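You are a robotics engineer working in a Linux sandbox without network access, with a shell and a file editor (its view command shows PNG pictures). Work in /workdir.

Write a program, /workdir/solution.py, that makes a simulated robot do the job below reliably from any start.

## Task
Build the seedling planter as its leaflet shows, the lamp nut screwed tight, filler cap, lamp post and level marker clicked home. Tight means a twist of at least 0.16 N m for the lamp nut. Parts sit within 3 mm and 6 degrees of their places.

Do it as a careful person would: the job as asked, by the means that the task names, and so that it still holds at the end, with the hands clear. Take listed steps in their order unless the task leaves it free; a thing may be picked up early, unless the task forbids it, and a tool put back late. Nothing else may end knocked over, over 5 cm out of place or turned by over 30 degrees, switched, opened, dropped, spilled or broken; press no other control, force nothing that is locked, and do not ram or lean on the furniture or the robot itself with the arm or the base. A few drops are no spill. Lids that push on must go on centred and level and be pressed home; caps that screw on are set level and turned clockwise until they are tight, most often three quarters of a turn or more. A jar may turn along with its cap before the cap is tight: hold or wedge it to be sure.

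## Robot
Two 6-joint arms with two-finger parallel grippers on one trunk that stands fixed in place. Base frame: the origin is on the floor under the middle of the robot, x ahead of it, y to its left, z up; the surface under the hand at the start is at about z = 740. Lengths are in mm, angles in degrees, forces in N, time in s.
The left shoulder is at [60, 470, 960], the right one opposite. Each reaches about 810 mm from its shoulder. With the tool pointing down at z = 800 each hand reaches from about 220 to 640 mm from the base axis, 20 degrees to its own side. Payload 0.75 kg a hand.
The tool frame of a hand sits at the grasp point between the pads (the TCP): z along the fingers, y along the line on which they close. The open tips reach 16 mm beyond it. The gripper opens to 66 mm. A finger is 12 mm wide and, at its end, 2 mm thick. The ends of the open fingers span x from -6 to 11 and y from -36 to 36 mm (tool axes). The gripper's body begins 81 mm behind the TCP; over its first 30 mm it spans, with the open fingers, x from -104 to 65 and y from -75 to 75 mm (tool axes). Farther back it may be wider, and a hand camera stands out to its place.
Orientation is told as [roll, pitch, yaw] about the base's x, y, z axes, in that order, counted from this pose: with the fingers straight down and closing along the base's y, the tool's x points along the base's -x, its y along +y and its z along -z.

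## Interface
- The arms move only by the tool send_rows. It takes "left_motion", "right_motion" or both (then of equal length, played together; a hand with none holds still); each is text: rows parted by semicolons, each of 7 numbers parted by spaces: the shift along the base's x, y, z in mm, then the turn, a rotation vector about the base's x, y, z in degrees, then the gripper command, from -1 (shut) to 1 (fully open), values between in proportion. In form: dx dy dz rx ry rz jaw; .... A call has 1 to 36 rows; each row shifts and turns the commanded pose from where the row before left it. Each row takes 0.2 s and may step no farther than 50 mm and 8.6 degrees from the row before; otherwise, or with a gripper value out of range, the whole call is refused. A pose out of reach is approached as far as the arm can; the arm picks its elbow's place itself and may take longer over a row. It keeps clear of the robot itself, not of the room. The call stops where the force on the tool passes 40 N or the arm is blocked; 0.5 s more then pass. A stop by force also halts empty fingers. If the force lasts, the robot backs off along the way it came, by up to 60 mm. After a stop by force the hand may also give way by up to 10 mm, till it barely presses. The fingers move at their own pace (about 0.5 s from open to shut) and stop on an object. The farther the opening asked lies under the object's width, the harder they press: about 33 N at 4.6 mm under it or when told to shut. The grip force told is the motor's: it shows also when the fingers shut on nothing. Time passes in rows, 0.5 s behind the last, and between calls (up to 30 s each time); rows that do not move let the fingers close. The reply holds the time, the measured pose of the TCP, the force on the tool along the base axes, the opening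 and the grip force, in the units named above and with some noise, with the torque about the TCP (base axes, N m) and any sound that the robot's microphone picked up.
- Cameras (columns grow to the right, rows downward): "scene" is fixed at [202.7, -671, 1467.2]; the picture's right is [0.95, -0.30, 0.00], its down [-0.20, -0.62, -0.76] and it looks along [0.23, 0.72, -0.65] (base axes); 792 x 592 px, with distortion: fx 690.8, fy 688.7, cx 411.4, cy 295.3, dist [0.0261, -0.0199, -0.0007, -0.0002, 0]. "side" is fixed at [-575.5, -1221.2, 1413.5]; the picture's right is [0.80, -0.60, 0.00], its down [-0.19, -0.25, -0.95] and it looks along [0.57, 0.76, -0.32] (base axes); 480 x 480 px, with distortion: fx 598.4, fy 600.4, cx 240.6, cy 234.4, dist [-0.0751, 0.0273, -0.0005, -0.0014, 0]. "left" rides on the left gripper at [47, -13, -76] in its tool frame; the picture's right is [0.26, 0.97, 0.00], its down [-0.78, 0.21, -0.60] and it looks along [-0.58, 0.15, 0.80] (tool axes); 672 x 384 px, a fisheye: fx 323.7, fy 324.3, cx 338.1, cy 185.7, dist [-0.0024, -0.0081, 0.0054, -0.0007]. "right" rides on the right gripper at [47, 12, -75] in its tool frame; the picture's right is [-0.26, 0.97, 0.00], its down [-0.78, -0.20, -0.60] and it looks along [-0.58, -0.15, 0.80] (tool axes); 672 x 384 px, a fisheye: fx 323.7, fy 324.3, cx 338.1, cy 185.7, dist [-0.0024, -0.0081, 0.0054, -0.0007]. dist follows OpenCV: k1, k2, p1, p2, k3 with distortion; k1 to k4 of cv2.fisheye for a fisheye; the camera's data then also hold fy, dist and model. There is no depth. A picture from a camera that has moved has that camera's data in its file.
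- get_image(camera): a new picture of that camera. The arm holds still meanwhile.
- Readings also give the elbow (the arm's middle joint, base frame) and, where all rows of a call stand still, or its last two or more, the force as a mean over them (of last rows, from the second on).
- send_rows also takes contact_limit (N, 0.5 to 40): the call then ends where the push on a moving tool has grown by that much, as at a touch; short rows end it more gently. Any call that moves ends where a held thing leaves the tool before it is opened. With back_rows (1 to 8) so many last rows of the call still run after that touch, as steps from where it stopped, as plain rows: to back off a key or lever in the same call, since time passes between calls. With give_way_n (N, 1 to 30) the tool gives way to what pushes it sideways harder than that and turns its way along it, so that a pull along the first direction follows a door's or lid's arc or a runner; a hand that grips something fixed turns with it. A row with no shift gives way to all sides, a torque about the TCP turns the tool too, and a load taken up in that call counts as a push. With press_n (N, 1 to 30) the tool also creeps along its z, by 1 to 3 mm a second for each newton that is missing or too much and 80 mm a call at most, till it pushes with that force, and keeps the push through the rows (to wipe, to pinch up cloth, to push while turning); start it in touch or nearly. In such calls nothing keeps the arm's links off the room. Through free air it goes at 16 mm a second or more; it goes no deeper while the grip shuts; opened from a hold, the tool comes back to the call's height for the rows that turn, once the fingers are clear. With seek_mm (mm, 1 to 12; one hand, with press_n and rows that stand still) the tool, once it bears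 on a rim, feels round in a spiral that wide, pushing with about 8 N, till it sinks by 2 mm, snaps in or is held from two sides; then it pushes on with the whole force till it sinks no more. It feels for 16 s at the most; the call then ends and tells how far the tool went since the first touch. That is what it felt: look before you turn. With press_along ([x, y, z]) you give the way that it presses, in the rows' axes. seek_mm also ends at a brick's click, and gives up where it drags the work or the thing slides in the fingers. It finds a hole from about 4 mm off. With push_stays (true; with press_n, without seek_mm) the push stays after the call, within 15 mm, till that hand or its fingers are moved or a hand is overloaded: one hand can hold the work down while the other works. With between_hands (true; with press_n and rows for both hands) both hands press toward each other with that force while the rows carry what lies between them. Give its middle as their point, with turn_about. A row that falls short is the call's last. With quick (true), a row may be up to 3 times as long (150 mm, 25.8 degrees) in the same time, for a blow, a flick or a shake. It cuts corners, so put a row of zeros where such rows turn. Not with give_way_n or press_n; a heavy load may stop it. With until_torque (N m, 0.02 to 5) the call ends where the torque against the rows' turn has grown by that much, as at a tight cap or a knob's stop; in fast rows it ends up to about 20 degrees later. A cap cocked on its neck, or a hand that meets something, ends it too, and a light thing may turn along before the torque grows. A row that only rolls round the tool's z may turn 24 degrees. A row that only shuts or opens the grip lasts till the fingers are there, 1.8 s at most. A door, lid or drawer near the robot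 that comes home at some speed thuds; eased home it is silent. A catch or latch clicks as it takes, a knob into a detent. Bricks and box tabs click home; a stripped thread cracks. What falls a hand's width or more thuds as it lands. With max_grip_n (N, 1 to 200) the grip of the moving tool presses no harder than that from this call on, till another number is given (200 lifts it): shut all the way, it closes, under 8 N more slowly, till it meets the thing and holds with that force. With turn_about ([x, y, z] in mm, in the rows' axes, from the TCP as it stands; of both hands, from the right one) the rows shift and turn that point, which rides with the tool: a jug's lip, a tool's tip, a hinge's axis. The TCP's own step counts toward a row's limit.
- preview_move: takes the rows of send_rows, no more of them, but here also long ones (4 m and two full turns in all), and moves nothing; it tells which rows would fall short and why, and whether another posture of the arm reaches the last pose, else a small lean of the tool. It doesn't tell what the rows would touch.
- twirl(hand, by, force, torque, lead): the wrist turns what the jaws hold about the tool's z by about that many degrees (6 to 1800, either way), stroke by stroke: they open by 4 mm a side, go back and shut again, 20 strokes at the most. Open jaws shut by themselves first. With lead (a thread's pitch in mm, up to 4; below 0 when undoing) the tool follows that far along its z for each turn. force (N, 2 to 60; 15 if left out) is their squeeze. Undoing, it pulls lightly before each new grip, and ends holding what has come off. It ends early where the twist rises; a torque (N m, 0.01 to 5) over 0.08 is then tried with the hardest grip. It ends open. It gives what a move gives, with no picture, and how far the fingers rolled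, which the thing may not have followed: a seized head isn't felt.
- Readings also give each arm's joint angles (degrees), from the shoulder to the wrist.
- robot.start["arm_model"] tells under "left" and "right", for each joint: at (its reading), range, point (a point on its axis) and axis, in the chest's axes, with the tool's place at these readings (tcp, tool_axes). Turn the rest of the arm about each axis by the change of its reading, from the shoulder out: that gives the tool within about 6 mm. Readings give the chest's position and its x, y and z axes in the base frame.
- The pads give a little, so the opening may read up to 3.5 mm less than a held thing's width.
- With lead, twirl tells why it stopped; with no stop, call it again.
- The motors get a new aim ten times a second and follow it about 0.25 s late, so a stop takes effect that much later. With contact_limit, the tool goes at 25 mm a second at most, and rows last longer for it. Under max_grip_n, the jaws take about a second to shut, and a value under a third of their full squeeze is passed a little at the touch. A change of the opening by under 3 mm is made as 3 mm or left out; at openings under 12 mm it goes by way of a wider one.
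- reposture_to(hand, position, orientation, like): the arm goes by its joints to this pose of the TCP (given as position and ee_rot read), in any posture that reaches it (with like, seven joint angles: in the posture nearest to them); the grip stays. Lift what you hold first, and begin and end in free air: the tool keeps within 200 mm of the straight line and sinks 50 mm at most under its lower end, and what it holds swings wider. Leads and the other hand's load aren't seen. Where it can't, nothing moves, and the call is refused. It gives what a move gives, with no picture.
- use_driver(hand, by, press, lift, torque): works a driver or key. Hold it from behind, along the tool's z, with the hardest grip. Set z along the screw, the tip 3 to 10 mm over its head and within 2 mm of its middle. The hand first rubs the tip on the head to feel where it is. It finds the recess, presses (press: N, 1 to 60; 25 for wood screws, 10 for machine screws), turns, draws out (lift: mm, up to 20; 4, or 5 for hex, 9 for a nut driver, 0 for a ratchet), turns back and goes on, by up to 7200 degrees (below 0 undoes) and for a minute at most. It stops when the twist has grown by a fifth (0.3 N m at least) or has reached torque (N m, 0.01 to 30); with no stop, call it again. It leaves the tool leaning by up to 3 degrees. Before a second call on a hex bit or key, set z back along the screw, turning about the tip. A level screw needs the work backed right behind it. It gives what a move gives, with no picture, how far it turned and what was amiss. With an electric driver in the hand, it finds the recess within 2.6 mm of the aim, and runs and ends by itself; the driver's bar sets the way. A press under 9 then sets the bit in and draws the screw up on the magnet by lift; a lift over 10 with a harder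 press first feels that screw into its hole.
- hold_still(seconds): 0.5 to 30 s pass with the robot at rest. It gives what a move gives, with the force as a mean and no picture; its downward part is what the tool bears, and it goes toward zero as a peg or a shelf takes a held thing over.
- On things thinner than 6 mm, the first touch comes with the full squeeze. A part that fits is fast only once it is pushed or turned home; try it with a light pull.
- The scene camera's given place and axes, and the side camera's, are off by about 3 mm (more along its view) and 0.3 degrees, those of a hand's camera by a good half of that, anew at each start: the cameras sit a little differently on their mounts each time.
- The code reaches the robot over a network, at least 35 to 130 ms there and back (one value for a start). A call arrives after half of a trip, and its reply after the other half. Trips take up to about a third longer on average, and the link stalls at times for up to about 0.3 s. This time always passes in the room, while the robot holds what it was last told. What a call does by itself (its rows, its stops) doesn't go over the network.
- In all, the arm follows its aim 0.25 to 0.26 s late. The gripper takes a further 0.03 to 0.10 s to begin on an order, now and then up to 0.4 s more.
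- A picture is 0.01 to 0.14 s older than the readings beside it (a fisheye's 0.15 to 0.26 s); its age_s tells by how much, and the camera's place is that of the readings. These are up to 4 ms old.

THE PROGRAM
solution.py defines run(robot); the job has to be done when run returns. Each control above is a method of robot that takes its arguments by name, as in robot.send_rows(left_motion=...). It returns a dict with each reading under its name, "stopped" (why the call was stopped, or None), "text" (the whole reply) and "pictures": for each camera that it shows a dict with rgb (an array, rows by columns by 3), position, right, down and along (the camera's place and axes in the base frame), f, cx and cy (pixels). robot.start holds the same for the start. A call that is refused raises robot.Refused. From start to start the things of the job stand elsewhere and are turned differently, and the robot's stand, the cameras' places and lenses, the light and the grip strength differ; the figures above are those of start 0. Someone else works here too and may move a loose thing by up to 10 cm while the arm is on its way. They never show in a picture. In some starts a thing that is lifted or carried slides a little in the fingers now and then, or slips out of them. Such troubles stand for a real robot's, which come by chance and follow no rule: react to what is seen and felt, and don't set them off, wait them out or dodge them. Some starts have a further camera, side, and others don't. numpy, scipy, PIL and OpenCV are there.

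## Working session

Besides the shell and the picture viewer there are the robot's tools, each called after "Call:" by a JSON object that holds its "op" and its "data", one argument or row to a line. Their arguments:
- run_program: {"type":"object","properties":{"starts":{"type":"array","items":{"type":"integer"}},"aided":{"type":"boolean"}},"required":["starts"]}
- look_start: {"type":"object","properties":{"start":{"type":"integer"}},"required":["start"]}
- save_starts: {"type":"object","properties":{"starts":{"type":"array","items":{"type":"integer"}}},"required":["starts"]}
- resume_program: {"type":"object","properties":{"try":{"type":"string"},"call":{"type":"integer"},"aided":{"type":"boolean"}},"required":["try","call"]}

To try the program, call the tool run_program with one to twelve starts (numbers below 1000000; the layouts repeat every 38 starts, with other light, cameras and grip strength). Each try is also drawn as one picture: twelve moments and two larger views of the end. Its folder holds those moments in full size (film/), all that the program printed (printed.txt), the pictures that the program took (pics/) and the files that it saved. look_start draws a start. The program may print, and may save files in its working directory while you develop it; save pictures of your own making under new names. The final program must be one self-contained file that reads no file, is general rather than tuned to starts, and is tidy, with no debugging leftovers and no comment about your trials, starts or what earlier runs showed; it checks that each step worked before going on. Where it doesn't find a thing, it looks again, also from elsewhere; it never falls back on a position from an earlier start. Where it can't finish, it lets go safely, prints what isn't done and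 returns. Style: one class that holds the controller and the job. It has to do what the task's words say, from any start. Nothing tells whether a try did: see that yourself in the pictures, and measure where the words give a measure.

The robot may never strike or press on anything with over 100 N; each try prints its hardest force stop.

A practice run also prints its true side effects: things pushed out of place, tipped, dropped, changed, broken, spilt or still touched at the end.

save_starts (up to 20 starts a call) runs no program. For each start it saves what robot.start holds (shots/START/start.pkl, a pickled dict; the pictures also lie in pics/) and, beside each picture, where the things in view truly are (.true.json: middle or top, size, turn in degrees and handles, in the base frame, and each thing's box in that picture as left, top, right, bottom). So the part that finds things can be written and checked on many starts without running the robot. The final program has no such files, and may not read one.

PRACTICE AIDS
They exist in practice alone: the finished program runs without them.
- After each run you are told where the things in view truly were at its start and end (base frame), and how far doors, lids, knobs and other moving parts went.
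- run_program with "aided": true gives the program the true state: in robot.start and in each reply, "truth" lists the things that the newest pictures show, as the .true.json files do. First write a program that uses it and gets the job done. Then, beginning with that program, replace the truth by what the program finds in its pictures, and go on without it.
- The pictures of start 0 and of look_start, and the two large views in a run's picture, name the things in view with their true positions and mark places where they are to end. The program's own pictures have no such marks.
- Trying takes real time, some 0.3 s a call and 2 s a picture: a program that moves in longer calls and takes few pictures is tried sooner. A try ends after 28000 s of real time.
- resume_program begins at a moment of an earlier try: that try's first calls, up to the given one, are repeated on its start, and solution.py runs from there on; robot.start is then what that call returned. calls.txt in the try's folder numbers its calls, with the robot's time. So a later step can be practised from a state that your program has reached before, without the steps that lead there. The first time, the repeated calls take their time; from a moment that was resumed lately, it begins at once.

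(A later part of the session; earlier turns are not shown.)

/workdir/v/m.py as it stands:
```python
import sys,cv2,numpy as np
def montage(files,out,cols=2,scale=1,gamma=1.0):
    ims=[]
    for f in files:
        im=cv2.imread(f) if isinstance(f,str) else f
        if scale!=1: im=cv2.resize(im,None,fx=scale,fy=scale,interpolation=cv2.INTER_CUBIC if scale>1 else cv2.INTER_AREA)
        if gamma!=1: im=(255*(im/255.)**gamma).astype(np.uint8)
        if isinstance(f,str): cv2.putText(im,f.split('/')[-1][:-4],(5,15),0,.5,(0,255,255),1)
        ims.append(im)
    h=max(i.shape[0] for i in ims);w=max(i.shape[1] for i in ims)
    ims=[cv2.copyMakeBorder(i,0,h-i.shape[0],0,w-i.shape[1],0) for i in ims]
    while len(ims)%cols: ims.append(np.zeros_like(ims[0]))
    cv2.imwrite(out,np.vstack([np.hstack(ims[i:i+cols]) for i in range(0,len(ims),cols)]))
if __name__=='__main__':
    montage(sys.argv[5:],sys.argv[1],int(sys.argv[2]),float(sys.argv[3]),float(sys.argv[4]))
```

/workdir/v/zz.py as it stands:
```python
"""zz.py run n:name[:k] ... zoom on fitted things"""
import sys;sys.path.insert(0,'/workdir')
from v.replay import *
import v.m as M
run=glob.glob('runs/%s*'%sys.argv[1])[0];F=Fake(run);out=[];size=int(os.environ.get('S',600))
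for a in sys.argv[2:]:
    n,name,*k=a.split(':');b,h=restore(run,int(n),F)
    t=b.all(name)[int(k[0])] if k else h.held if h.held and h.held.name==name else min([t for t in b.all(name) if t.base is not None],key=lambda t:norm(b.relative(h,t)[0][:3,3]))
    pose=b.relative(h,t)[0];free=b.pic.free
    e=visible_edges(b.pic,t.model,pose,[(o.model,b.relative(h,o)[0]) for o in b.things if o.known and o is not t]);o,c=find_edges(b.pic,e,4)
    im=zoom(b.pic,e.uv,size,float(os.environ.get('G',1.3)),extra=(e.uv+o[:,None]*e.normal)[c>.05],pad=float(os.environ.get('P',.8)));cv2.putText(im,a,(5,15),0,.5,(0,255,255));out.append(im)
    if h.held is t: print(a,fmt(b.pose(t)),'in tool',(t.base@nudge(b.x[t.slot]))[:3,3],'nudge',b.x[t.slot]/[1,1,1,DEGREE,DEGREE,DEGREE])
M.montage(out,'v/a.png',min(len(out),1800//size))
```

View /workdir/runs/028_start15/film.png

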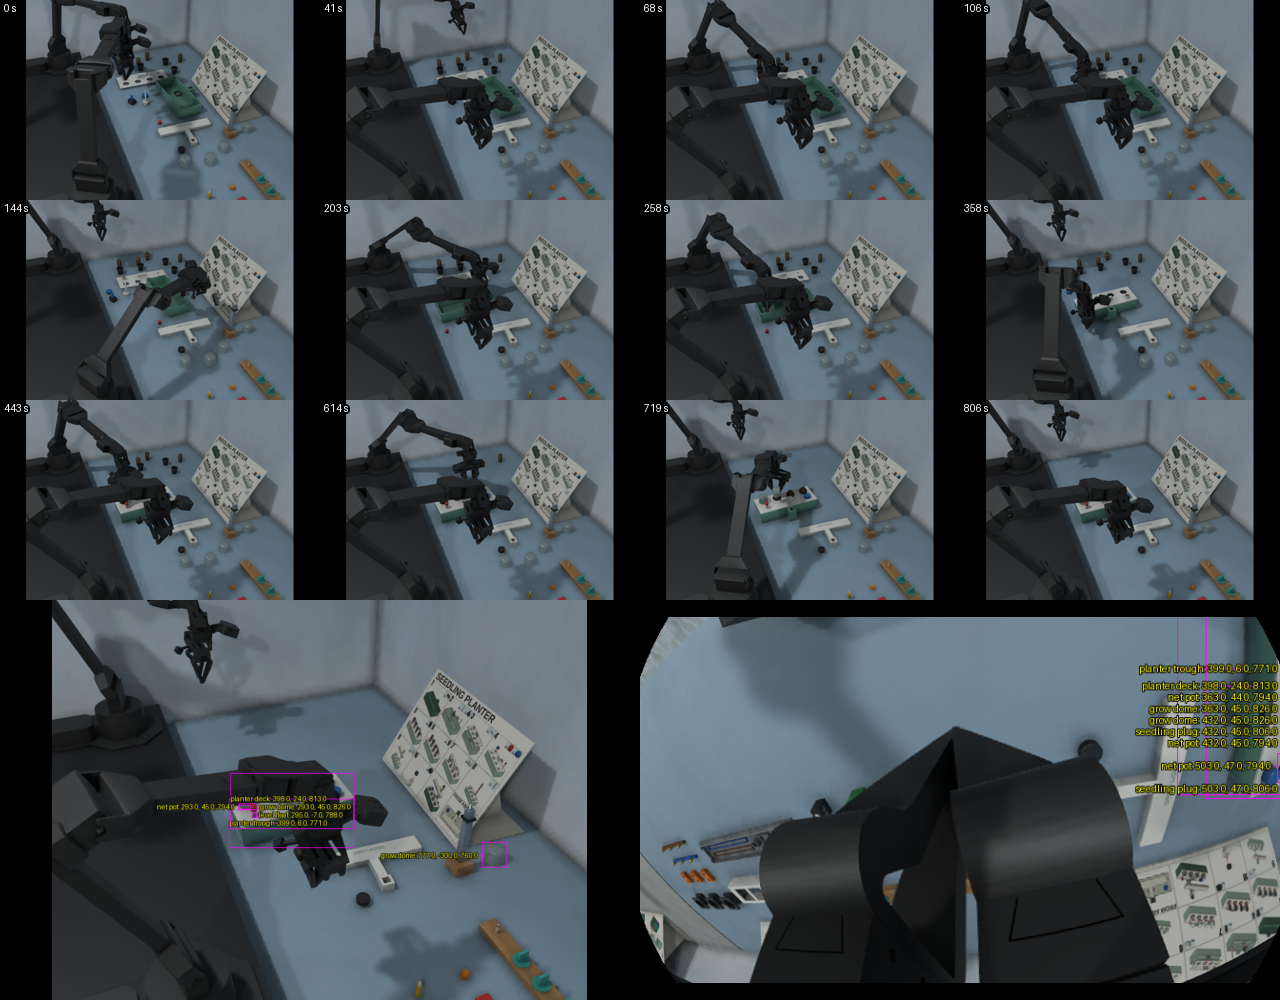

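```bash
cd /workdir && grep -v "  drive\|  roll" runs/028_start12/printed.txt | cut -c1-200 | grep -n "Trouble\|CHECK\|PICK\|SET\|LOST\|STOP\|snap\|thud\|!" | cut -d: -f2- ; echo; grep -v "  drive\|  roll" runs/028_start15/printed.txt | cut -c1-200 | grep "Trouble\|CHECK\|PICK\|SET\|LOST\|STOP\|snap\|thud\|!"
```

```text
#0 CHECKPOINT survey  t=0 real 0
#26 CHECKPOINT find_all  t=45 real 63
#28 CHECKPOINT fetch_trough  t=49 real 68
#28 PICK pump (380.1,45.1,739.8 y96.2 l0.0) left cost 0.0 tilt 0 [-52.  51. -24.   1.  65. -59.]
#36 SET DOWN pump (262.0,160.0,740.0 y96.2 l0.0)
#41 PICK float (399.8,129.7,740.4 y0.0 l0.0) left cost 0.0 tilt 0 [ -45.   39.   -4.    1.   57. -150.]
#50 SET DOWN float (342.0,200.0,740.0 y0.0 l0.0)
#55 PICK cap (435.5,26.4,739.9 y0.0 l0.0) left cost 0.4 tilt 10 [-52.  55. -30.   8.  59. 139.]
#67 SET DOWN cap (262.0,-100.0,740.0 y0.0 l0.0)
#73 PICK marker (361.6,-38.8,740.2 y0.0 l0.0) right cost 0.0 tilt 0 [ 55.  50. -20.   1.  58.  35.]
#81 SET DOWN marker (342.0,-120.0,740.0 y0.0 l0.0)
#86 PICK trough (549.9,25.5,739.9 y-82.2 l0.1) right cost 0.2 tilt 10 [  37.   57.  -42.   -4.   65. -153.]
#101 PICK trough (390.5,74.5,740.0 y-157.0 l0.0) left cost 0.2 tilt 10 [-39.  40.  -9.  11.  57. -68.]
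#117 CHECKPOINT fit_in pump t=220 real 252
#117 PICK pump (264.5,160.4,740.1 y96.1 l0.0) left cost 0.6 tilt 10 [-51.  30.  20. -11.  49. -49.]
#136 CHECKPOINT fit_in float t=252 real 293
#136 PICK float (342.4,200.6,740.1 y0.0 l0.0) left cost 0.0 tilt 0 [ -43.   26.   20.    1.   45. -118.]
#154 CHECKPOINT fit_in deck t=284 real 334
#154 PICK deck (546.4,294.2,739.7 y2.8 l0.0) left cost 0.4 tilt 10 [-16.  54. -30.  -3.  78. -18.]
#175 CHECKPOINT fit_in marker t=321 real 381
#175 PICK marker (341.1,-121.9,740.3 y-0.0 l0.0) right cost 0.0 tilt 0 [51. 36.  7.  1. 45. 76.]
   #194 send_rows   ['heard: snap']
#198 CHECKPOINT fit_in cap t=358 real 430
#198 PICK cap (263.0,-100.1,739.9 y-90.1 l0.0) right cost 0.8 tilt 20 [51. 33. 18. 32. 39. 68.]
   #212 send_rows   ['heard: snap']
#216 CHECKPOINT fit_in pot t=386 real 474
#216 PICK pot (311.5,309.4,739.9 y-0.0 l0.1) left cost 0.0 tilt 0 [-33.  15.  41.   1.  36.  86.]
#234 CHECKPOINT fit_in pot t=418 real 513
#234 PICK pot (513.1,398.8,739.7 y0.0 l0.1) left cost 0.0 tilt 0 [-10.  36.   1.   1.  55.  65.]
#253 CHECKPOINT fit_in pot t=448 real 556
#253 PICK pot (585.0,427.1,739.8 y-0.0 l0.1) left cost 0.0 tilt 0 [ -4.  47. -21.   1.  66. -95.]
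#271 CHECKPOINT fit_in pot t=479 real 596
#271 PICK pot (779.4,359.9,739.9 y-0.0 l0.0) left cost 4.0 tilt 45 [-11.  67. -48.  18.  29. 156.]
#290 CHECKPOINT fit_in plug t=517 real 648
#290 PICK plug (430.6,503.4,740.2 y0.0 l0.0) left cost 0.0 tilt 0 [   5.   22.   25.    1.   45. -145.]
#308 CHECKPOINT fit_in plug t=552 real 695
#308 PICK plug (511.1,462.6,740.3 y0.0 l0.0) left cost 0.0 tilt 0 [ -1.  33.   4.   1.  54. 148.]
#325 CHECKPOINT fit_in plug t=579 real 731
#325 PICK plug (592.3,508.9,739.9 y-0.0 l0.1) left cost 0.0 tilt 0 [  4.  48. -25.   1.  68. -86.]
#343 CHECKPOINT fit_in plug t=611 real 769
#343 PICK plug (763.4,481.9,740.1 y0.0 l0.0) left cost 2.4 tilt 38 [ -2.  63. -45.  19.  38. 151.]
#366 CHECKPOINT fit_in dome t=650 real 814
#366 PICK dome (368.2,-353.3,740.0 y0.0 l0.0) right cost 0.0 tilt 0 [ 21.  20.  35.   1.  33. -14.]
#383 CHECKPOINT fit_in dome t=683 real 867
#383 PICK dome (474.8,-406.5,740.5 y0.0 l0.0) right cost 0.1 tilt 10 [  6.  27.  21.  12.  32. -53.]
#416 CHECKPOINT fit_in dome t=736 real 985
#416 PICK dome (562.1,-396.0,740.1 y-0.0 l0.0) right cost 0.6 tilt 20 [  1.  51. -23.  19.  71.  49.]
#458 CHECKPOINT fit_in dome t=800 real 1135
#458 PICK dome (747.2,-390.2,740.0 y-0.0 l0.0) right cost 1.7 tilt 30 [  5.  64. -46.   8.  41. 161.]
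#481 CHECKPOINT fit_in post t=849 real 1227
#481 PICK post (684.4,-299.3,739.8 y-0.8 l0.1) right cost 2.0 tilt 38 [  20.   38.  -20.  -20.   36. -152.]
   #501 send_rows   ['heard: snap']
#505 CHECKPOINT fit_in head t=885 real 1296
#505 PICK head (533.6,-279.1,739.8 y-174.5 l0.0) right cost 0.0 tilt 0 [ 23.  46. -12.   1.  55. -78.]
#523 CHECKPOINT fit_in nut t=917 real 1342
#523 PICK nut (437.1,-253.9,739.9 y0.0 l0.1) right cost 0.0 tilt 0 [  30.   34.   11.    1.   43. -139.]
#534  look r nut[0.81/0.44/31] d=[-0.1  0.1 -0.4  0.2  0.  -0. ] !post[0.24/0.00/29] d=[-0.2 -0.   0.1 -0.  -0.   0.1] head[0.96/0.77/113] d=[-0.3  0.1  0.4  0.2 -0.1  0.2]
#546  look r nut[1.00/0.90/47] d=[-0.3 -0.8 -0.3  1.3 -0.1 -0.1] !post[] d=[ 0.3 -0.1 -0.2  0.1 -0.  -0.1] head[0.93/0.69/84] d=[ 0.2 -0.2 -0.  -0.  -0.  -0.1]
#546 CHECKPOINT tighten  t=953 real 1414
   #602 send_rows STOP stopped in row 6 (right hand): the torque grew by the amount asked; the commanded pose is now the measured one []
#610 CHECKPOINT end t=1073 real 1697

#0 CHECKPOINT survey  t=0 real 0
#26 CHECKPOINT find_all  t=44 real 63
#29  look r !dome[0.80/0.87/41] d=
#34 CHECKPOINT fetch_trough  t=62 real 83
#34 PICK pump (348.2,102.0,739.9 y116.9 l0.1) left cost 0.0 tilt 0 [-52.  39.  -0.   2.  50. -80.]
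#42 SET DOWN pump (262.0,160.0,740.0 y116.9 l0.0)
#47 PICK float (413.6,69.1,740.1 y0.0 l0.0) left cost 0.0 tilt 0 [-50.  49. -25.   2.  65.  25.]
#58 SET DOWN float (342.0,180.0,740.0 y0.0 l0.0)
#63 PICK cap (429.4,130.0,740.0 y0.0 l0.0) left cost 0.0 tilt 0 [-43.  46. -12.   2.  56.   1.]
#71 SET DOWN cap (262.0,240.0,740.0 y0.0 l0.0)
#76 PICK trough (575.1,30.1,739.8 y-87.0 l0.2) right cost 1.2 tilt 10 [  38.   64.  -56.   -8.   74. -141.]
#79  look r !trough[0.05/0.00/206] d=[ 3.4 15.3  0.3  0.2 -0.   3. ] LOST trough(590,28)[0.05/0.00/206]
Trouble: the trough is not where it was.
#81 PICK marker (420.7,-101.8,740.3 y-0.0 l0.0) right cost 0.0 tilt 0 [ 47.  48. -16.  -2.  58. -85.]
#88 SET DOWN marker (262.0,-100.0,740.0 y-0.0 l0.0)
#93 PICK trough (531.2,59.2,740.0 y-86.6 l0.1) right cost 0.2 tilt 10 [  43.   58.  -45.   -9.   69. -136.]
#104 PICK trough (384.0,87.6,740.1 y-152.0 l0.0) left cost 0.2 tilt 10 [-40.  36.  -1.  13.  51. -75.]
#117 CHECKPOINT fit_in pump t=207 real 250
#117 PICK pump (263.2,159.3,740.0 y116.2 l0.0) left cost 0.4 tilt 10 [-52.  27.  24. -13.  41. -67.]
#136 CHECKPOINT fit_in float t=237 real 290
#136 PICK float (341.6,179.4,740.1 y-0.2 l0.0) left cost 0.0 tilt 0 [-47.  28.  17.   2.  44.  43.]
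#155 CHECKPOINT fit_in deck t=271 real 331
#155 PICK deck (475.5,294.2,739.9 y-3.2 l0.1) left cost 0.4 tilt 10 [-20.  41.  -4.  -1.  62. -16.]
Trouble: the deck does not sit in its place.
#175 PICK deck (398.9,26.0,798.2 y-179.6 l2.7) right cost 0.2 tilt 10 [  58.   50.  -33.  -10.   66. -117.]
#196 CHECKPOINT fit_in marker t=342 real 420
#196 PICK marker (260.2,-100.1,740.0 y0.2 l0.0) right cost 0.0 tilt 0 [62. 34. 12. -2. 44. 65.]
   #214 send_rows   ['heard: snap']
#218 CHECKPOINT fit_in cap t=373 real 462
#218 PICK cap (262.2,239.0,740.0 y0.2 l0.0) left cost 0.9 tilt 20 [-55.  30.  25.  10.  54.  14.]
   #236 send_rows   ['heard: snap']
#240 CHECKPOINT fit_in pot t=411 real 516
#240 PICK pot (372.6,410.6,739.9 y0.0 l0.1) left cost 0.0 tilt 0 [-12.  17.  37.   2.  35.  47.]
#261 CHECKPOINT fit_in pot t=443 real 558
#261 PICK pot (500.6,405.8,739.9 y0.0 l0.1) left cost 0.0 tilt 0 [-10.  33.   7.   2.  50.  80.]
#280 CHECKPOINT fit_in pot t=472 real 597
#280 PICK pot (669.2,408.6,739.8 y0.0 l0.2) left cost 0.2 tilt 10 [ -8.  58. -41.   6.  64. 155.]
#300 CHECKPOINT fit_in pot t=500 real 637
#300 PICK pot (678.4,290.3,739.9 y0.0 l0.1) left cost 0.6 tilt 20 [-17.  59. -42.   2.  53.  -3.]
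#321 CHECKPOINT fit_in plug t=531 real 684
#321 PICK plug (387.5,489.8,740.4 y-0.0 l0.0) left cost 0.0 tilt 0 [  2.  16.  36.   2.  37. 137.]
#342 CHECKPOINT fit_in plug t=562 real 725
#342 PICK plug (507.9,465.3,740.0 y0.0 l0.1) left cost 0.0 tilt 0 [-2. 33.  5.  2. 51. 57.]
#365 CHECKPOINT fit_in plug t=594 real 764
#365 PICK plug (584.9,512.1,740.1 y-0.0 l0.1) left cost 0.0 tilt 0 [  4.  46. -20.   2.  63. -87.]
#384 CHECKPOINT fit_in plug t=623 real 803
#384 PICK plug (774.3,408.6,740.5 y-0.0 l0.1) left cost 2.9 tilt 38 [  -3.   66.  -49.  -11.   37. -161.]
#405 CHECKPOINT fit_in dome t=659 real 851
#405 PICK dome (424.0,-371.3,740.1 y0.0 l0.0) right cost 0.0 tilt 0 [16. 26. 24. -2. 40. 93.]
#424 CHECKPOINT fit_in dome t=694 real 905
#424 PICK dome (522.6,-400.1,740.2 y0.0 l0.0) right cost 0.1 tilt 10 [  7.  35.   7.   8.  41. -42.]
#456 CHECKPOINT fit_in dome t=744 real 1020
#456 PICK dome (611.0,-363.5,740.3 y-0.0 l0.0) right cost 0.5 tilt 20 [  9.  43.  -7.  10.  36. 153.]
#474 CHECKPOINT fit_in dome t=782 real 1090
#474 PICK post (687.2,-296.1,739.8 y0.2 l0.2) right cost 4.0 tilt 45 [ 21.  38. -17. -33.  30.  45.]
   #481 send_rows STOP stopped in row 6 (right hand): the held thing left the tool; the commanded pose is now the measured one []
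Trouble: the post slipped out.
Trouble: no way to carry the dome.
Trouble: no way to carry the dome.
Trouble: no way to carry the dome.
Trouble: no way to carry the dome.
Trouble: no way to carry the dome.
#483 CHECKPOINT end t=806 real 1114
```

```bash
cd /workdir && G=1.6 P=1.0 S=600 python v/zz.py 028_start15 476:post && cp runs/028_start15/ov/476.jpg v/b.jpg && python v/m.py v/c.png 2 1 1 v/a.png v/b.jpg
```

```text
(no output)
```

View /workdir/v/c.png

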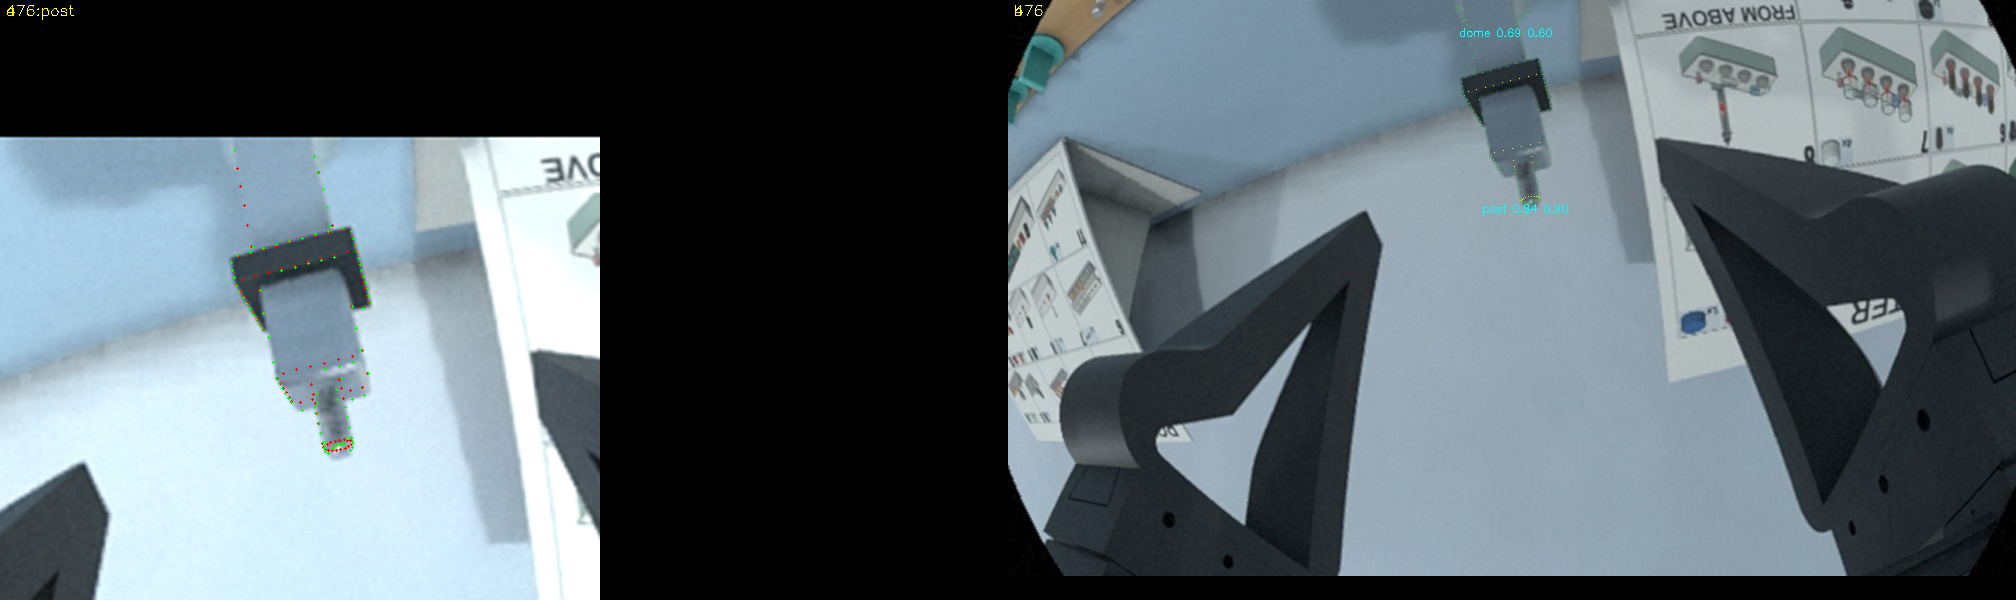

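```bash
cd /workdir && awk '/#383 CHECK/,/#458 CHECK/' runs/028_start12/printed.txt | cut -c1-190; awk '/#155 CHECK/,/#196 CHECK/' runs/028_start15/printed.txt | cut -c1-190
```

```text
#383 CHECKPOINT fit_in dome t=683 real 867
#383 PICK dome (474.8,-406.5,740.5 y0.0 l0.0) right cost 0.1 tilt 10 [  6.  27.  21.  12.  32. -53.]
#384    drive r 17 mv [-61.3 -24.5  56.5  10.  -39.7 -82.4] err [ 0.08  0.25  0.15  0.23 -0.31 -0.11] tcp [-0.6  0.9 -2.2] 
#385  look r dome[0.70/0.49/74] d=[ 0.4  0.9  0.1 -0.  -0.  -0. ]
#386    drive r 4 mv [ 0.6  4.2 -0.6  0.4 -3.5 -0.1] err [ 0.11  0.08  0.17 -0.37 -0.26  0.45] tcp [-0.7 -0.1 -1.3] 
#387    drive r 4 mv [ 0.2  2.9 -0.5  1.  -2.3 -0.9] err [ 0.05 -0.06  0.1  -0.35 -0.04  0.37] tcp [-0.5 -0.4 -0. ] 
#388    drive r 1 mv [ 0.   0.5 -0.2  0.5 -0.4 -0.5] err [ 0.06 -0.1  -0.05 -0.37  0.15  0.33] tcp [ 0.1 -0.1  0.7] 
#389  grip 0 gap 43.0 F 32.9
#390    drive r 3 mv [ 0.  -3.1 -0.3 -0.9  3.3  1.1] err [ 0.12 -0.26  0.11 -0.32 -0.11  0.53] tcp [0.1 0.2 1.4] C F[-1.9, -0.8, -9.8] gap 43.0
#391  look r dome[0.77/0.53/53] d=[-0.1 -0.3 -1.1 -0.2 -0.3  0.1]
#392    drive r 19 mv [ 54.5  21.2 -54.  -12.4  31.4  61.6] err [-0.01 -0.18 -0.28 -0.13  0.04  0.11] tcp [1.1 1.  3.5] 
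#393  look r dome[] d=[-0.2  0.5 -0.2  0.   0.1 -0. ] deck[1.00/0.90/38] d=[-0.2  0.4 -0.  -0.  -0.   0. ]
#394    drive r 3 mv [  0.7  -5.   12.4  -2.2 -12.7   1.9] err [ 0.18  0.18 -0.07 -0.07  0.27  0.44] tcp [-1.8  0.  -1.6] 
#395    drive r 1 mv [-0.2 -0.2  0.1  0.1 -0.3 -0.4] err [ 0.07  0.01  0.04 -0.1   0.03  0.36] tcp [-0.5 -0.1 -0.3] 
#396    drive r 12 mv [ -0.8   6.7 -10.3   2.3  10.   -2.3] err [ 0.07 -0.66 -0.37 -0.56 -0.07  0.08] tcp [2.5 2.4 9. ] C F[-11.2, -19.1, 3.4] gap 43.0
#397  look r dome[] d=[-0.  -0.3 -0.1 -0.  -0.   0. ] deck[1.00/0.85/37] d=[ 0.  -0.2 -0.  -0.  -0.  -0.1]
#397  miss dome [ 1.9 -0.   7.6  0.  -0.6  0.2]
#398    drive r 3 mv [-0.1 -0.8 -1.5  0.6  2.7 -0.1] err [ 0.05 -0.22  0.56 -0.56 -0.58  0.03] tcp [ 1.  -0.8 -0.6] 
#399  look r dome[] d=[-0.  -0.  -0.2  0.   0.   0. ] deck[1.00/0.88/40] d=[ 0.1  0.  -0.  -0.  -0.  -0.1]
#400    drive r 4 mv [-2.7 -0.7  3.   7.4 -3.3 -4.4] err [ 0.15 -0.18  0.09 -0.31 -0.01  0.07] tcp [-0.6  0.2  1.2] 
#401    drive r 12 mv [ 2.6  2.7 -2.  -6.6  1.4  4.5] err [ 0.08 -0.49 -0.69  0.16  0.27  0.03] tcp [0.4 3.6 8.8] C F[-11.0, -19.1, 3.9] gap 42.9
#402  look r dome[] d=[ 0.1 -0.2  0.1 -0.  -0.  -0. ] deck[1.00/0.80/36] d=[ 0.1 -0.1 -0.  -0.  -0.   0. ]
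#402  miss dome [-0.4  1.6  7.5  0.2  0.  -0. ]
#403    drive r 3 mv [-0.1 -1.1 -1.  -0.1  2.2 -0.2] err [ 0.02  0.47 -0.51 -0.08  0.13  0.24] tcp [ 0.6  0.9 -1.9] 
#404  look r dome[] d=[ 0.1  0.1 -0.1  0.  -0.   0. ] deck[1.00/0.89/38] d=[-0.   0.1 -0.  -0.  -0.   0. ]
#405    drive r 3 mv [ 2.6  1.9 -2.2 -6.4  2.3  3.6] err [ 0.02 -0.23  0.13 -0.13  0.07 -0.17] tcp [ 0.  -0.4  1.7] 
#406    drive r 12 mv [-2.7 -0.5  4.3  6.5 -4.9 -3.5] err [-0.14 -0.88 -0.01 -0.46 -0.16  0.27] tcp [3.6 0.6 9.2] C F[11.2, 19.5, 1.2] gap 42.9
#407  look r dome[] d=[-0.1  0.3  0.1 -0.   0.  -0. ] deck[1.00/0.85/38] d=[-0.2  0.3 -0.  -0.   0.  -0. ]
#407  miss dome [ 2.5 -0.7  7.9  0.  -0.5 -0.3]
#408    drive r 3 mv [ 0.1 -0.8 -1.4  0.5  2.5 -0.5] err [ 0.11 -0.31 -0.24 -0.18  0.35  0.04] tcp [-0.3  0.6  4.3] 
#409  look r dome[] d=[-0.   0.1  0.1 -0.   0.   0. ] deck[1.00/0.89/39] d=[-0.1  0.  -0.  -0.   0.  -0. ]
#410    drive r 4 mv [ -0.8   8.2 -13.7   1.9  11.4  -1.3] err [ 0.07 -0.19  0.43 -0.23 -0.48 -0.11] tcp [ 0.1  0.2 -0.3] 
#411    drive r 12 mv [  0.6  -6.2  15.2  -1.5 -13.9   1.4] err [ 0.04 -0.01 -0.17 -0.01  0.03  0.35] tcp [0.1 0.8 1.1] C F[13.3, 22.3, -1.6] gap 45.5
#412  look r dome[0.60/0.36/60] d=[-0.4 -0.1  0.5 -0.1  0.5 -0. ] deck[0.97/0.83/38] d=[ 0.1 -0.1 -0.  -0.   0.   0. ]
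#412  miss dome [-1.6 -1.5  0.4 -0.6  0.9 -0.4]
#413    drive r 4 mv [ 0.1 -0.   1.1 -0.5 -1.4 -0. ] err [ 0.08 -0.61  0.23 -0.11 -0.27  0.4 ] tcp [0.1 1.1 5.1] C F[12.3, 19.4, -0.2] gap 45.5
#413  miss dome [-0.7 -0.2  0.4  0.1 -0.1 -0.3]
#414  grip 54 gap 54.5 F 0.0
#415    drive r 5 mv [ 0.2 -4.6 -0.2  0.1  4.8 -0. ] err [ 0.09  0.26  0.11 -0.06  0.04  0.1 ] tcp [-1.1 -0.5 -3.3] C F[2.0, 1.0, -7.0] gap 54.5
#416  look r dome[0.63/0.36/60] d=[ 0.5 -0.5 -0.1 -1.  -0.8  0. ] deck[1.00/0.86/53] d=[-0.1  0.1 -0.  -0.  -0.   0. ]
#416  miss dome [ 0.6 -0.6 -0.1 -1.  -0.8  0. ]
#416 CHECKPOINT fit_in dome t=736 real 985
#416 PICK dome (562.1,-396.0,740.1 y-0.0 l0.0) right cost 0.6 tilt 20 [  1.  51. -23.  19.  71.  49.]
#417    drive r 20 mv [-62.    6.3   2.8  20.3  11.5  38.8] err [ 0.09  0.01 -0.19 -0.14  0.17  0.18] tcp [0.2 0.4 0.7] 
#418  look r dome[0.68/0.64/44] d=[ 0.5  1.2 -0.  -0.   0.   0. ]
#419    drive r 4 mv [ 0.9  1.6  2.6  0.7 -4.2 -0.5] err [ 0.09  0.11  0.02 -0.29 -0.1   0.28] tcp [-0.3 -0.2 -1.4] 
#420    drive r 4 mv [ 0.5  1.1  1.4  0.6 -2.6 -0.6] err [ 0.11  0.06 -0.16 -0.31  0.15  0.26] tcp [-0.1  0.1 -0.1] 
#421    drive r 1 mv [-0.   0.1  0.4  0.4 -0.6 -0.3] err [ 0.15 -0.15  0.02 -0.31  0.02  0.3 ] tcp [-0.1  0.4  0.9] 
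#422  grip 0 gap 42.8 F 32.2
#423    drive r 3 mv [ 0.  -2.3 -0.2 -0.2  2.3  0.8] err [ 0.02  0.18 -0.07  0.05  0.24  0.21] tcp [-1.   0.4 -1.1] C F[-2.3, -0.6, -8.7] gap 42.8
#424  look r dome[0.58/0.49/33] d=[ 0.   0.4 -0.7 -0.1  0.1 -0. ]
#425    drive r 18 mv [ 48.7   0.2 -14.5  -3.4 -11.1  78.6] err [ 0.03 -0.13 -0.38  0.04  0.4   0.4 ] tcp [-0.2  0.7  3.4] 
#426  look r dome[] d=[-0.2  0.1 -0.2 -0.  -0.   0.1] deck[1.00/0.91/68] d=[-0.4 -0.2 -0.  -0.   0.   0. ]
#427    drive r 3 mv [  1.4  -4.4  11.2  -2.7 -11.9  -0.8] err [-0.02  0.2  -0.4   0.06  0.18  0.06] tcp [0.6 0.8 0.2] 
#428    drive r 1 mv [ 0.  -0.2  0.4 -0.1 -0.2 -0.1] err [ 0.    0.01  0.09  0.11 -0.12 -0.01] tcp [-0.2  0.1 -0.5] 
#429    drive r 12 mv [-1.5  6.2 -9.3  2.7  9.3 -0.3] err [-0.17 -0.67 -0.45  0.1   0.15 -0.2 ] tcp [3.1 1.3 9.9] C F[-13.4, -15.6, 5.6] gap 42.6
#430  look r dome[] d=[-0.1 -0.1  0.  -0.   0.   0. ] deck[0.94/0.96/58] d=[-0.1 -0.1 -0.  -0.   0.  -0.1]
#430  miss dome [ 2.1  0.1  7.6  0.1 -0.2  0.2]
#431    drive r 3 mv [ 0.2 -1.  -1.2 -0.2  2.2  1. ] err [ 0.08 -0.08 -0.08 -0.21  0.45  0.19] tcp [-1.1 -0.6  0.8] 
#432  look r dome[] d=[-0.3  0.1 -0.1  0.   0.   0. ] deck[0.97/0.91/64] d=[-0.2  0.  -0.  -0.   0.  -0. ]
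#433    drive r 3 mv [ 2.   4.7 -8.6 -6.1  6.3  4.5] err [-0.06 -0.01  0.27  0.06 -0.25  0.02] tcp [ 0.3 -0.5 -1.3] 
#434    drive r 12 mv [-2.1 -3.  10.   6.4 -8.8 -5.4] err [ 0.13 -0.92 -0.04 -0.27  0.05  0.24] tcp [0.6 1.7 9.9] C F[15.5, 18.9, 1.8] gap 42.8
#435  look r dome[] d=[-0.  0.  0. -0. -0. -0.] deck[1.00/0.94/57] d=[ 0.1 -0.1 -0.  -0.   0.  -0. ]
#435  miss dome [ 0.1 -0.7  7.5 -0.1 -0.4  0.1]
#436    drive r 3 mv [-0.1 -0.8 -1.5  0.2  2.2  0.5] err [ 0.02 -0.07 -0.57  0.04  0.3   0.01] tcp [0.6 1.4 4. ] 
#437  look r dome[] d=[-0. -0. -0. -0. -0. -0.] deck[1.00/0.93/68] d=[-0.  -0.1 -0.  -0.   0.  -0. ]
#438    drive r 3 mv [-2.2 -2.3  8.4  7.7 -7.5 -6.8] err [-0.03  0.47 -0.25 -0.05  0.22  0.03] tcp [-0.1 -0.5 -3.7] 
#439    drive r 1 mv [ 0.  -0.5  0.3  0.1 -0.2 -0. ] err [ 0.08  0.08 -0.17 -0.06  0.22  0.15] tcp [-0.8  0.4 -0.1] 
#440    drive r 12 mv [ 2.1  4.  -6.1 -7.5  4.6  5.9] err [-0.04 -0.45 -0.8   0.63  0.51 -0.02] tcp [0.7 3.3 9.8] C F[-14.5, -17.7, 4.2] gap 42.6
#441  look r dome[] d=[ 0.2 -0.4 -0.1  0.  -0.  -0. ] deck[1.00/0.94/60] d=[-0.  -0.4 -0.  -0.  -0.   0. ]
#441  miss dome [-0.8  0.   7.3  0.   0.4 -0. ]
#442    drive r 3 mv [ 0.1 -1.  -1.2 -0.8  2.1  0.8] err [-0.   -0.07  0.04  0.01  0.11  0.19] tcp [-0.4 -0.3  0.4] 
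#443  look r dome[] d=[-0.  -0.  -0.1  0.   0.  -0. ] deck[1.00/0.92/64] d=[-0.  -0.2 -0.   0.   0.   0. ]
#444    drive r 3 mv [ -1.4   7.8 -13.6   2.6  10.9   1.1] err [ 0.05 -0.64  0.64  0.02 -0.3  -0.17] tcp [-0.6  0.2  3.4] 
#445    drive r 1 mv [-0.1  0.6 -0.6 -0.   0.3  0.2] err [ 0.04  0.24 -0.33  0.02  0.2   0.34] tcp [-0.4  0.5 -0.8] 
#446    drive r 12 mv [  1.3  -6.2  15.4  -2.5 -13.4  -2.3] err [ 0.08 -0.75 -0.28  0.22  0.19 -0.12] tcp [0.1 2.6 9.7] C F[15.1, 18.2, 2.6] gap 42.6
#447  look r dome[] d=[ 0.   0.1 -0.   0.   0.  -0. ] deck[1.00/0.94/59] d=[-0.   0.2 -0.   0.  -0.   0. ]
#447  miss dome [-1.1  0.2  7.4  0.   0.   0.2]
#448    drive r 3 mv [-0.1 -1.  -1.2 -0.3  2.1  0.8] err [ 0.09  0.05 -0.22 -0.07 -0.23  0.06] tcp [0.5 1.6 0.9] 
#449  look r dome[] d=[ 0.   0.1 -0.1  0.   0.  -0. ] deck[1.00/0.91/68] d=[ 0.1 -0.2  0.   0.   0.   0. ]
#450    drive r 3 mv [  1.4  -4.7  11.1  -2.7 -11.2  -0.5] err [ 0.03  0.23 -0.17 -0.03  0.37  0.1 ] tcp [-0.8 -0.4 -1.8] 
#451    drive r 1 mv [-0.  -0.2  0.2  0.  -0.4 -0.1] err [ 0.02  0.08  0.01 -0.02  0.34  0.09] tcp [-1.1 -0.8 -1.3] 
#452    drive r 1 mv [-0.  -0.1 -0.   0.  -0.3 -0.1] err [ 0.03 -0.07 -0.08  0.12  0.21 -0.18] tcp [-0.7  0.3  1.1] 
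#453    drive r 12 mv [-1.5  6.4 -9.3  2.7  9.  -0.1] err [-0.03 -0.59 -0.46 -0.23 -0.05 -0.06] tcp [3.  1.9 9. ] C F[-13.8, -16.1, 3.7] gap 42.6
#454  look r dome[] d=[-0.1 -0.   0.2  0.  -0.   0. ] deck[1.00/0.95/57] d=[-0.2 -0.1 -0.  -0.   0.  -0.1]
#454  miss dome [ 1.7  0.6  6.9  0.2 -0.5  0.3]
#455    drive r 4 mv [ 0.   0.9  0.7  0.4 -0.6 -0. ] err [-0.1  -0.33 -0.14  0.03 -0.11 -0.03] tcp [1.9 0.7 4.5] C F[-0.7, -0.9, 7.9] gap 44.7
#455  miss dome [ 1.5 -0.4 -1.  -0.1 -0.1 -0.1]
#456  grip 54 gap 54.0 F 0.1
#457    drive r 5 mv [-1.1 -5.6  2.3 -0.2  3.4 -0.2] err [ 0.05 -0.07  0.11 -0.02 -0.21 -0.09] tcp [-0.1  0.4  0.2] C F[16.4, 20.2, -2.9] gap 54.0
#458  look r dome[0.86/0.43/44] d=[-0.5  0.6  0.1 -0.4 -0.2 -0. ] deck[1.00/0.96/60] d=[-0.3  0.2 -0.  -0.  -0.  -0. ]
#458  miss dome [-0.2  0.4  0.1 -0.4 -0.2 -0. ]
#458 CHECKPOINT fit_in dome t=800 real 1135
#155 CHECKPOINT fit_in deck t=271 real 331
#155 PICK deck (475.5,294.2,739.9 y-3.2 l0.1) left cost 0.4 tilt 10 [-20.  41.  -4.  -1.  62. -16.]
#156    drive l 17 mv [ 45.5  -9.7  21.9  -3.7  -5.  -38.4] err [-0.12 -0.02 -0.05  0.2   0.01 -0.19] tcp [ 0.2 -0.4  0.3] 
#157  look l deck[0.92/0.96/167] d=[ 0.4  0.1 -0.  -0.  -0.  -0.1]
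#158    drive l 4 mv [-0.   2.1  2.1 -0.1 -4.2  0.4] err [ 0.03  0.17 -0.25  0.14  0.27 -0.41] tcp [ 0.4  0.6 -0.3] 
#159    drive l 4 mv [-0.1  1.4  1.5 -0.2 -3.1  0.5] err [ 0.01 -0.2   0.33  0.2  -0.25 -0.34] tcp [-0.4  0.9  0.2] 
#160    drive l 1 mv [-0.   0.5 -0.2 -0.2 -0.2  0.4] err [-0.15  0.08  0.02  0.17 -0.03 -0.2 ] tcp [-0.5 -0.5 -0.7] 
#161  grip 0 gap 11.3 F 33.4
#162    drive l 3 mv [ 0.  -2.5 -0.3  0.1  2.7 -0.2] err [-0.01  0.01 -0.14 -0.13  0.11  0.22] tcp [ 0.3 -0.6  0.5] C F[-1.0, 1.1, -10.1] gap 11.3
#163  look l deck[0.93/0.91/59] d=[-0.7 -0.2  0.   0.   0.   0.3]
#164    drive l 29 mv [-38.    7.9 -30.6  11.8   8.  133.9] err [ 0.02  0.21 -0.64  0.11 -0.12 -0.06] tcp [ 2.  -2.2  1.5] 
#165  look l deck[] d=[ 0.2  0.9  0.4  0.1 -0.1 -0.1] trough[1.00/0.93/23] d=[ 0.  0. -0. -0.  0.  0.]
#166    drive l 3 mv [-0.   0.3  1.8  0.1 -1.4 -0.3] err [-0.09 -0.21  0.05 -0.03  0.34  0.06] tcp [-1.3  0.3  1.7] 
#167    drive l 1 mv [ 0.1  0.2 -0.1  0.  -0.3 -0.1] err [-0.07  0.26 -0.47  0.04  0.52 -0.22] tcp [-0.4 -0.2 -0.2] 
#168    drive l 4 mv [ 0.1  0.6  1.3 -0.1 -1.8  0. ] err [ 0.02  0.26  0.48  0.06  0.16 -0.07] tcp [-1.4  3.1 -5.2] C F[-14.0, 20.7, -0.2] gap 11.3
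#169  look l deck[] d=[-0.1  0.   0.2  0.  -0.   0. ] trough[0.51/0.66/43] d=[-0. -0.  0.  0. -0.  0.]
#169  miss deck [ 3.  -4.5 13.9 -1.1 -0.8  0.2]
#170    drive l 14 mv [-0.   1.3  1.1  0.1 -3.3 -0.4] err [-0.02 -0.58 -0.14  0.15  0.2   0.38] tcp [ 1.  -1.   6.6] C F[15.3, -22.3, -1.5] gap 11.6
#170  miss deck [ 0.1 -0.   2.2 -0.1  0.  -0.4]
#171  grip 21 gap 21.5 F 0.0
#172    drive l 5 mv [-0.7 -3.8 -1.4 -0.2  5.3  0.2] err [-0.15  0.42 -0.53  0.08  0.58  0.2 ] tcp [-1.1 -0.4 -1.4] C F[-0.7, 1.5, -8.4] gap 21.5
#173  look l deck[0.88/0.99/71] d=[ 0.6 -0.9  1.3 -1.4 -0.2 -0.8] trough[0.75/0.70/56] d=[ 0.2 -0.2  0.1 -0.  -0.   0.1]
#173  miss deck [ 0.5 -0.7  1.3 -1.4 -0.2 -0.9]
#174    drive l 13 mv [ 14.9  -3.1   2.6 -23.8   2.  -39.3] err [-0.12  0.11 -0.19  0.17  0.59 -0.08] tcp [-1.6  0.5 -0.3] 
#175  look l deck[1.00/0.90/202] d=[-0.3 -0.3  1.  -1.1  0.2  0.1] trough[0.71/0.53/97] d=[ 0.  -0.1  0.  -0.  -0.  -0. ]
#175  miss deck [ 0.2 -0.9  2.2 -2.6  0.  -0.8]
Trouble: the deck does not sit in its place.
#175 PICK deck (398.9,26.0,798.2 y-179.6 l2.7) right cost 0.2 tilt 10 [  58.   50.  -33.  -10.   66. -117.]
#176    drive l 20 mv [ 31.6 -64.7  67.5  14.8  -0.4 -91.6] err [-0.33 -0.18 -0.32  0.04 -0.11 -0.14] tcp [ 1.5 -1.6  2.4] 
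#177    drive r 28 mv [  45.8   68.9  -70.5   -7.2   -4.7 -132.7] err [ 0.07  0.35 -0.26 -0.16  0.01  0.02] tcp [ 0.2  0.7 -1.9] 
#178  look r deck[1.00/0.85/204] d=[ 0.2  0.1  0.4 -0.2  0.   0.1]
#179    drive r 4 mv [-0.5  1.8  1.5  0.3 -3.6 -0.1] err [-0.08  0.09 -0.23  0.21  0.33 -0.1 ] tcp [-0.  -0.4  0.1] 
#180    drive r 4 mv [-0.2  1.9  0.2 -0.3 -2.3  0.1] err [-0.06 -0.13  0.18 -0.06 -0.09  0.01] tcp [ 0.5 -0.6  0.4] 
#181    drive r 1 mv [ 0.   0.5 -0.2  0.  -0.2 -0. ] err [-0.04 -0.04  0.08  0.03  0.19  0.01] tcp [-0.2 -1.  -0.1] 
#182    drive r 1 mv [ 0.   0.  -0.1 -0.  -0.2 -0. ] err [-0.07  0.14 -0.31  0.05  0.17 -0.06] tcp [0.8 0.2 0.2] 
#183  grip 0 gap 11.3 F 32.9
#184    drive r 5 mv [ 0.  -2.8 -3.5  0.3  6.2 -0.9] err [ 0.05  0.19  0.61  0.03 -0.38 -0.05] tcp [-1.4 -1.1 -5.2] C F[0.9, 0.2, -9.8] gap 11.3
#185  look r deck[0.98/0.60/87] d=[ 0.2 -0.2 -0.1 -0.2 -0.4  0.1]
#186    drive r 3 mv [ 0.5  2.1 -4.2 -1.7  4.2 -0.5] err [ 0.03 -0.41  0.46  0.16 -0.33  0.01] tcp [-0.8  0.3  1.6] 
#187  look r deck[] d=[-0.2 -0.   0.2  0.  -0.  -0. ] trough[0.60/0.71/63] d=[ 0.1  0.2 -0.  -0.  -0.  -0. ]
#188    drive r 3 mv [-0.   0.8  0.7 -0.2 -1.2  0.3] err [ 0.08  0.01  0.22 -0.1  -0.06  0.12] tcp [-0.8 -0.4 -1.2] 
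#189    drive r 1 mv [-0.1 -0.  -0.2  0.1  0.1 -0.1] err [-0.09  0.04  0.19  0.02 -0.06 -0.17] tcp [ 0.3 -1.1 -1.4] 
#190    drive r 1 mv [ 0.1 -0.  -0.2 -0.   0.1  0.2] err [ 0.03  0.1  -0.34  0.04  0.2  -0.15] tcp [0.  0.7 0.8] 
#191    drive r 4 mv [-0.   0.8  1.3 -0.  -1.4  0.4] err [-0.1   0.54 -0.57  0.07  0.14 -0.23] tcp [ 1.1  0.4 -2.5] C F[-8.7, -13.8, 0.5] gap 11.3
#192  look r deck[] d=[-0.   0.1 -0.1 -0.  -0.   0. ] trough[0.63/0.39/62] d=[-0.  -0.1  0.   0.  -0.   0. ]
#192  miss deck [ 0.3  1.4 15.4  0.5 -0.5  0. ]
#193    drive r 14 mv [ 0.1  1.   2.  -0.3 -3.1  0.7] err [-0.04 -0.23 -0.3  -0.19 -0.13 -0.04] tcp [2.1 1.6 4.1] C F[9.2, 13.4, -4.7] gap 11.3
#193  miss deck [-1.  -0.2 -0.7 -0.   0.1  0. ]
#194  grip 21 gap 21.5 F 0.1
#195    drive r 5 mv [ 0.7 -3.9 -1.2  0.2  5.1 -0.1] err [ 0.01  0.25 -0.07 -0.15 -0.25  0.09] tcp [ 0.7  0.5 -2. ] C F[-1.3, -1.9, -6.5] gap 21.5
#196  look r deck[1.00/0.89/121] d=[-1.  -0.4 -0.1  0.1  0.1 -0.2] trough[0.80/0.90/69] d=[-0. -0.  0.  0. -0. -0.]
#196  miss deck [-1.  -0.3 -0.1  0.1  0.1 -0.2]
#196 CHECKPOINT fit_in marker t=342 real 420
```

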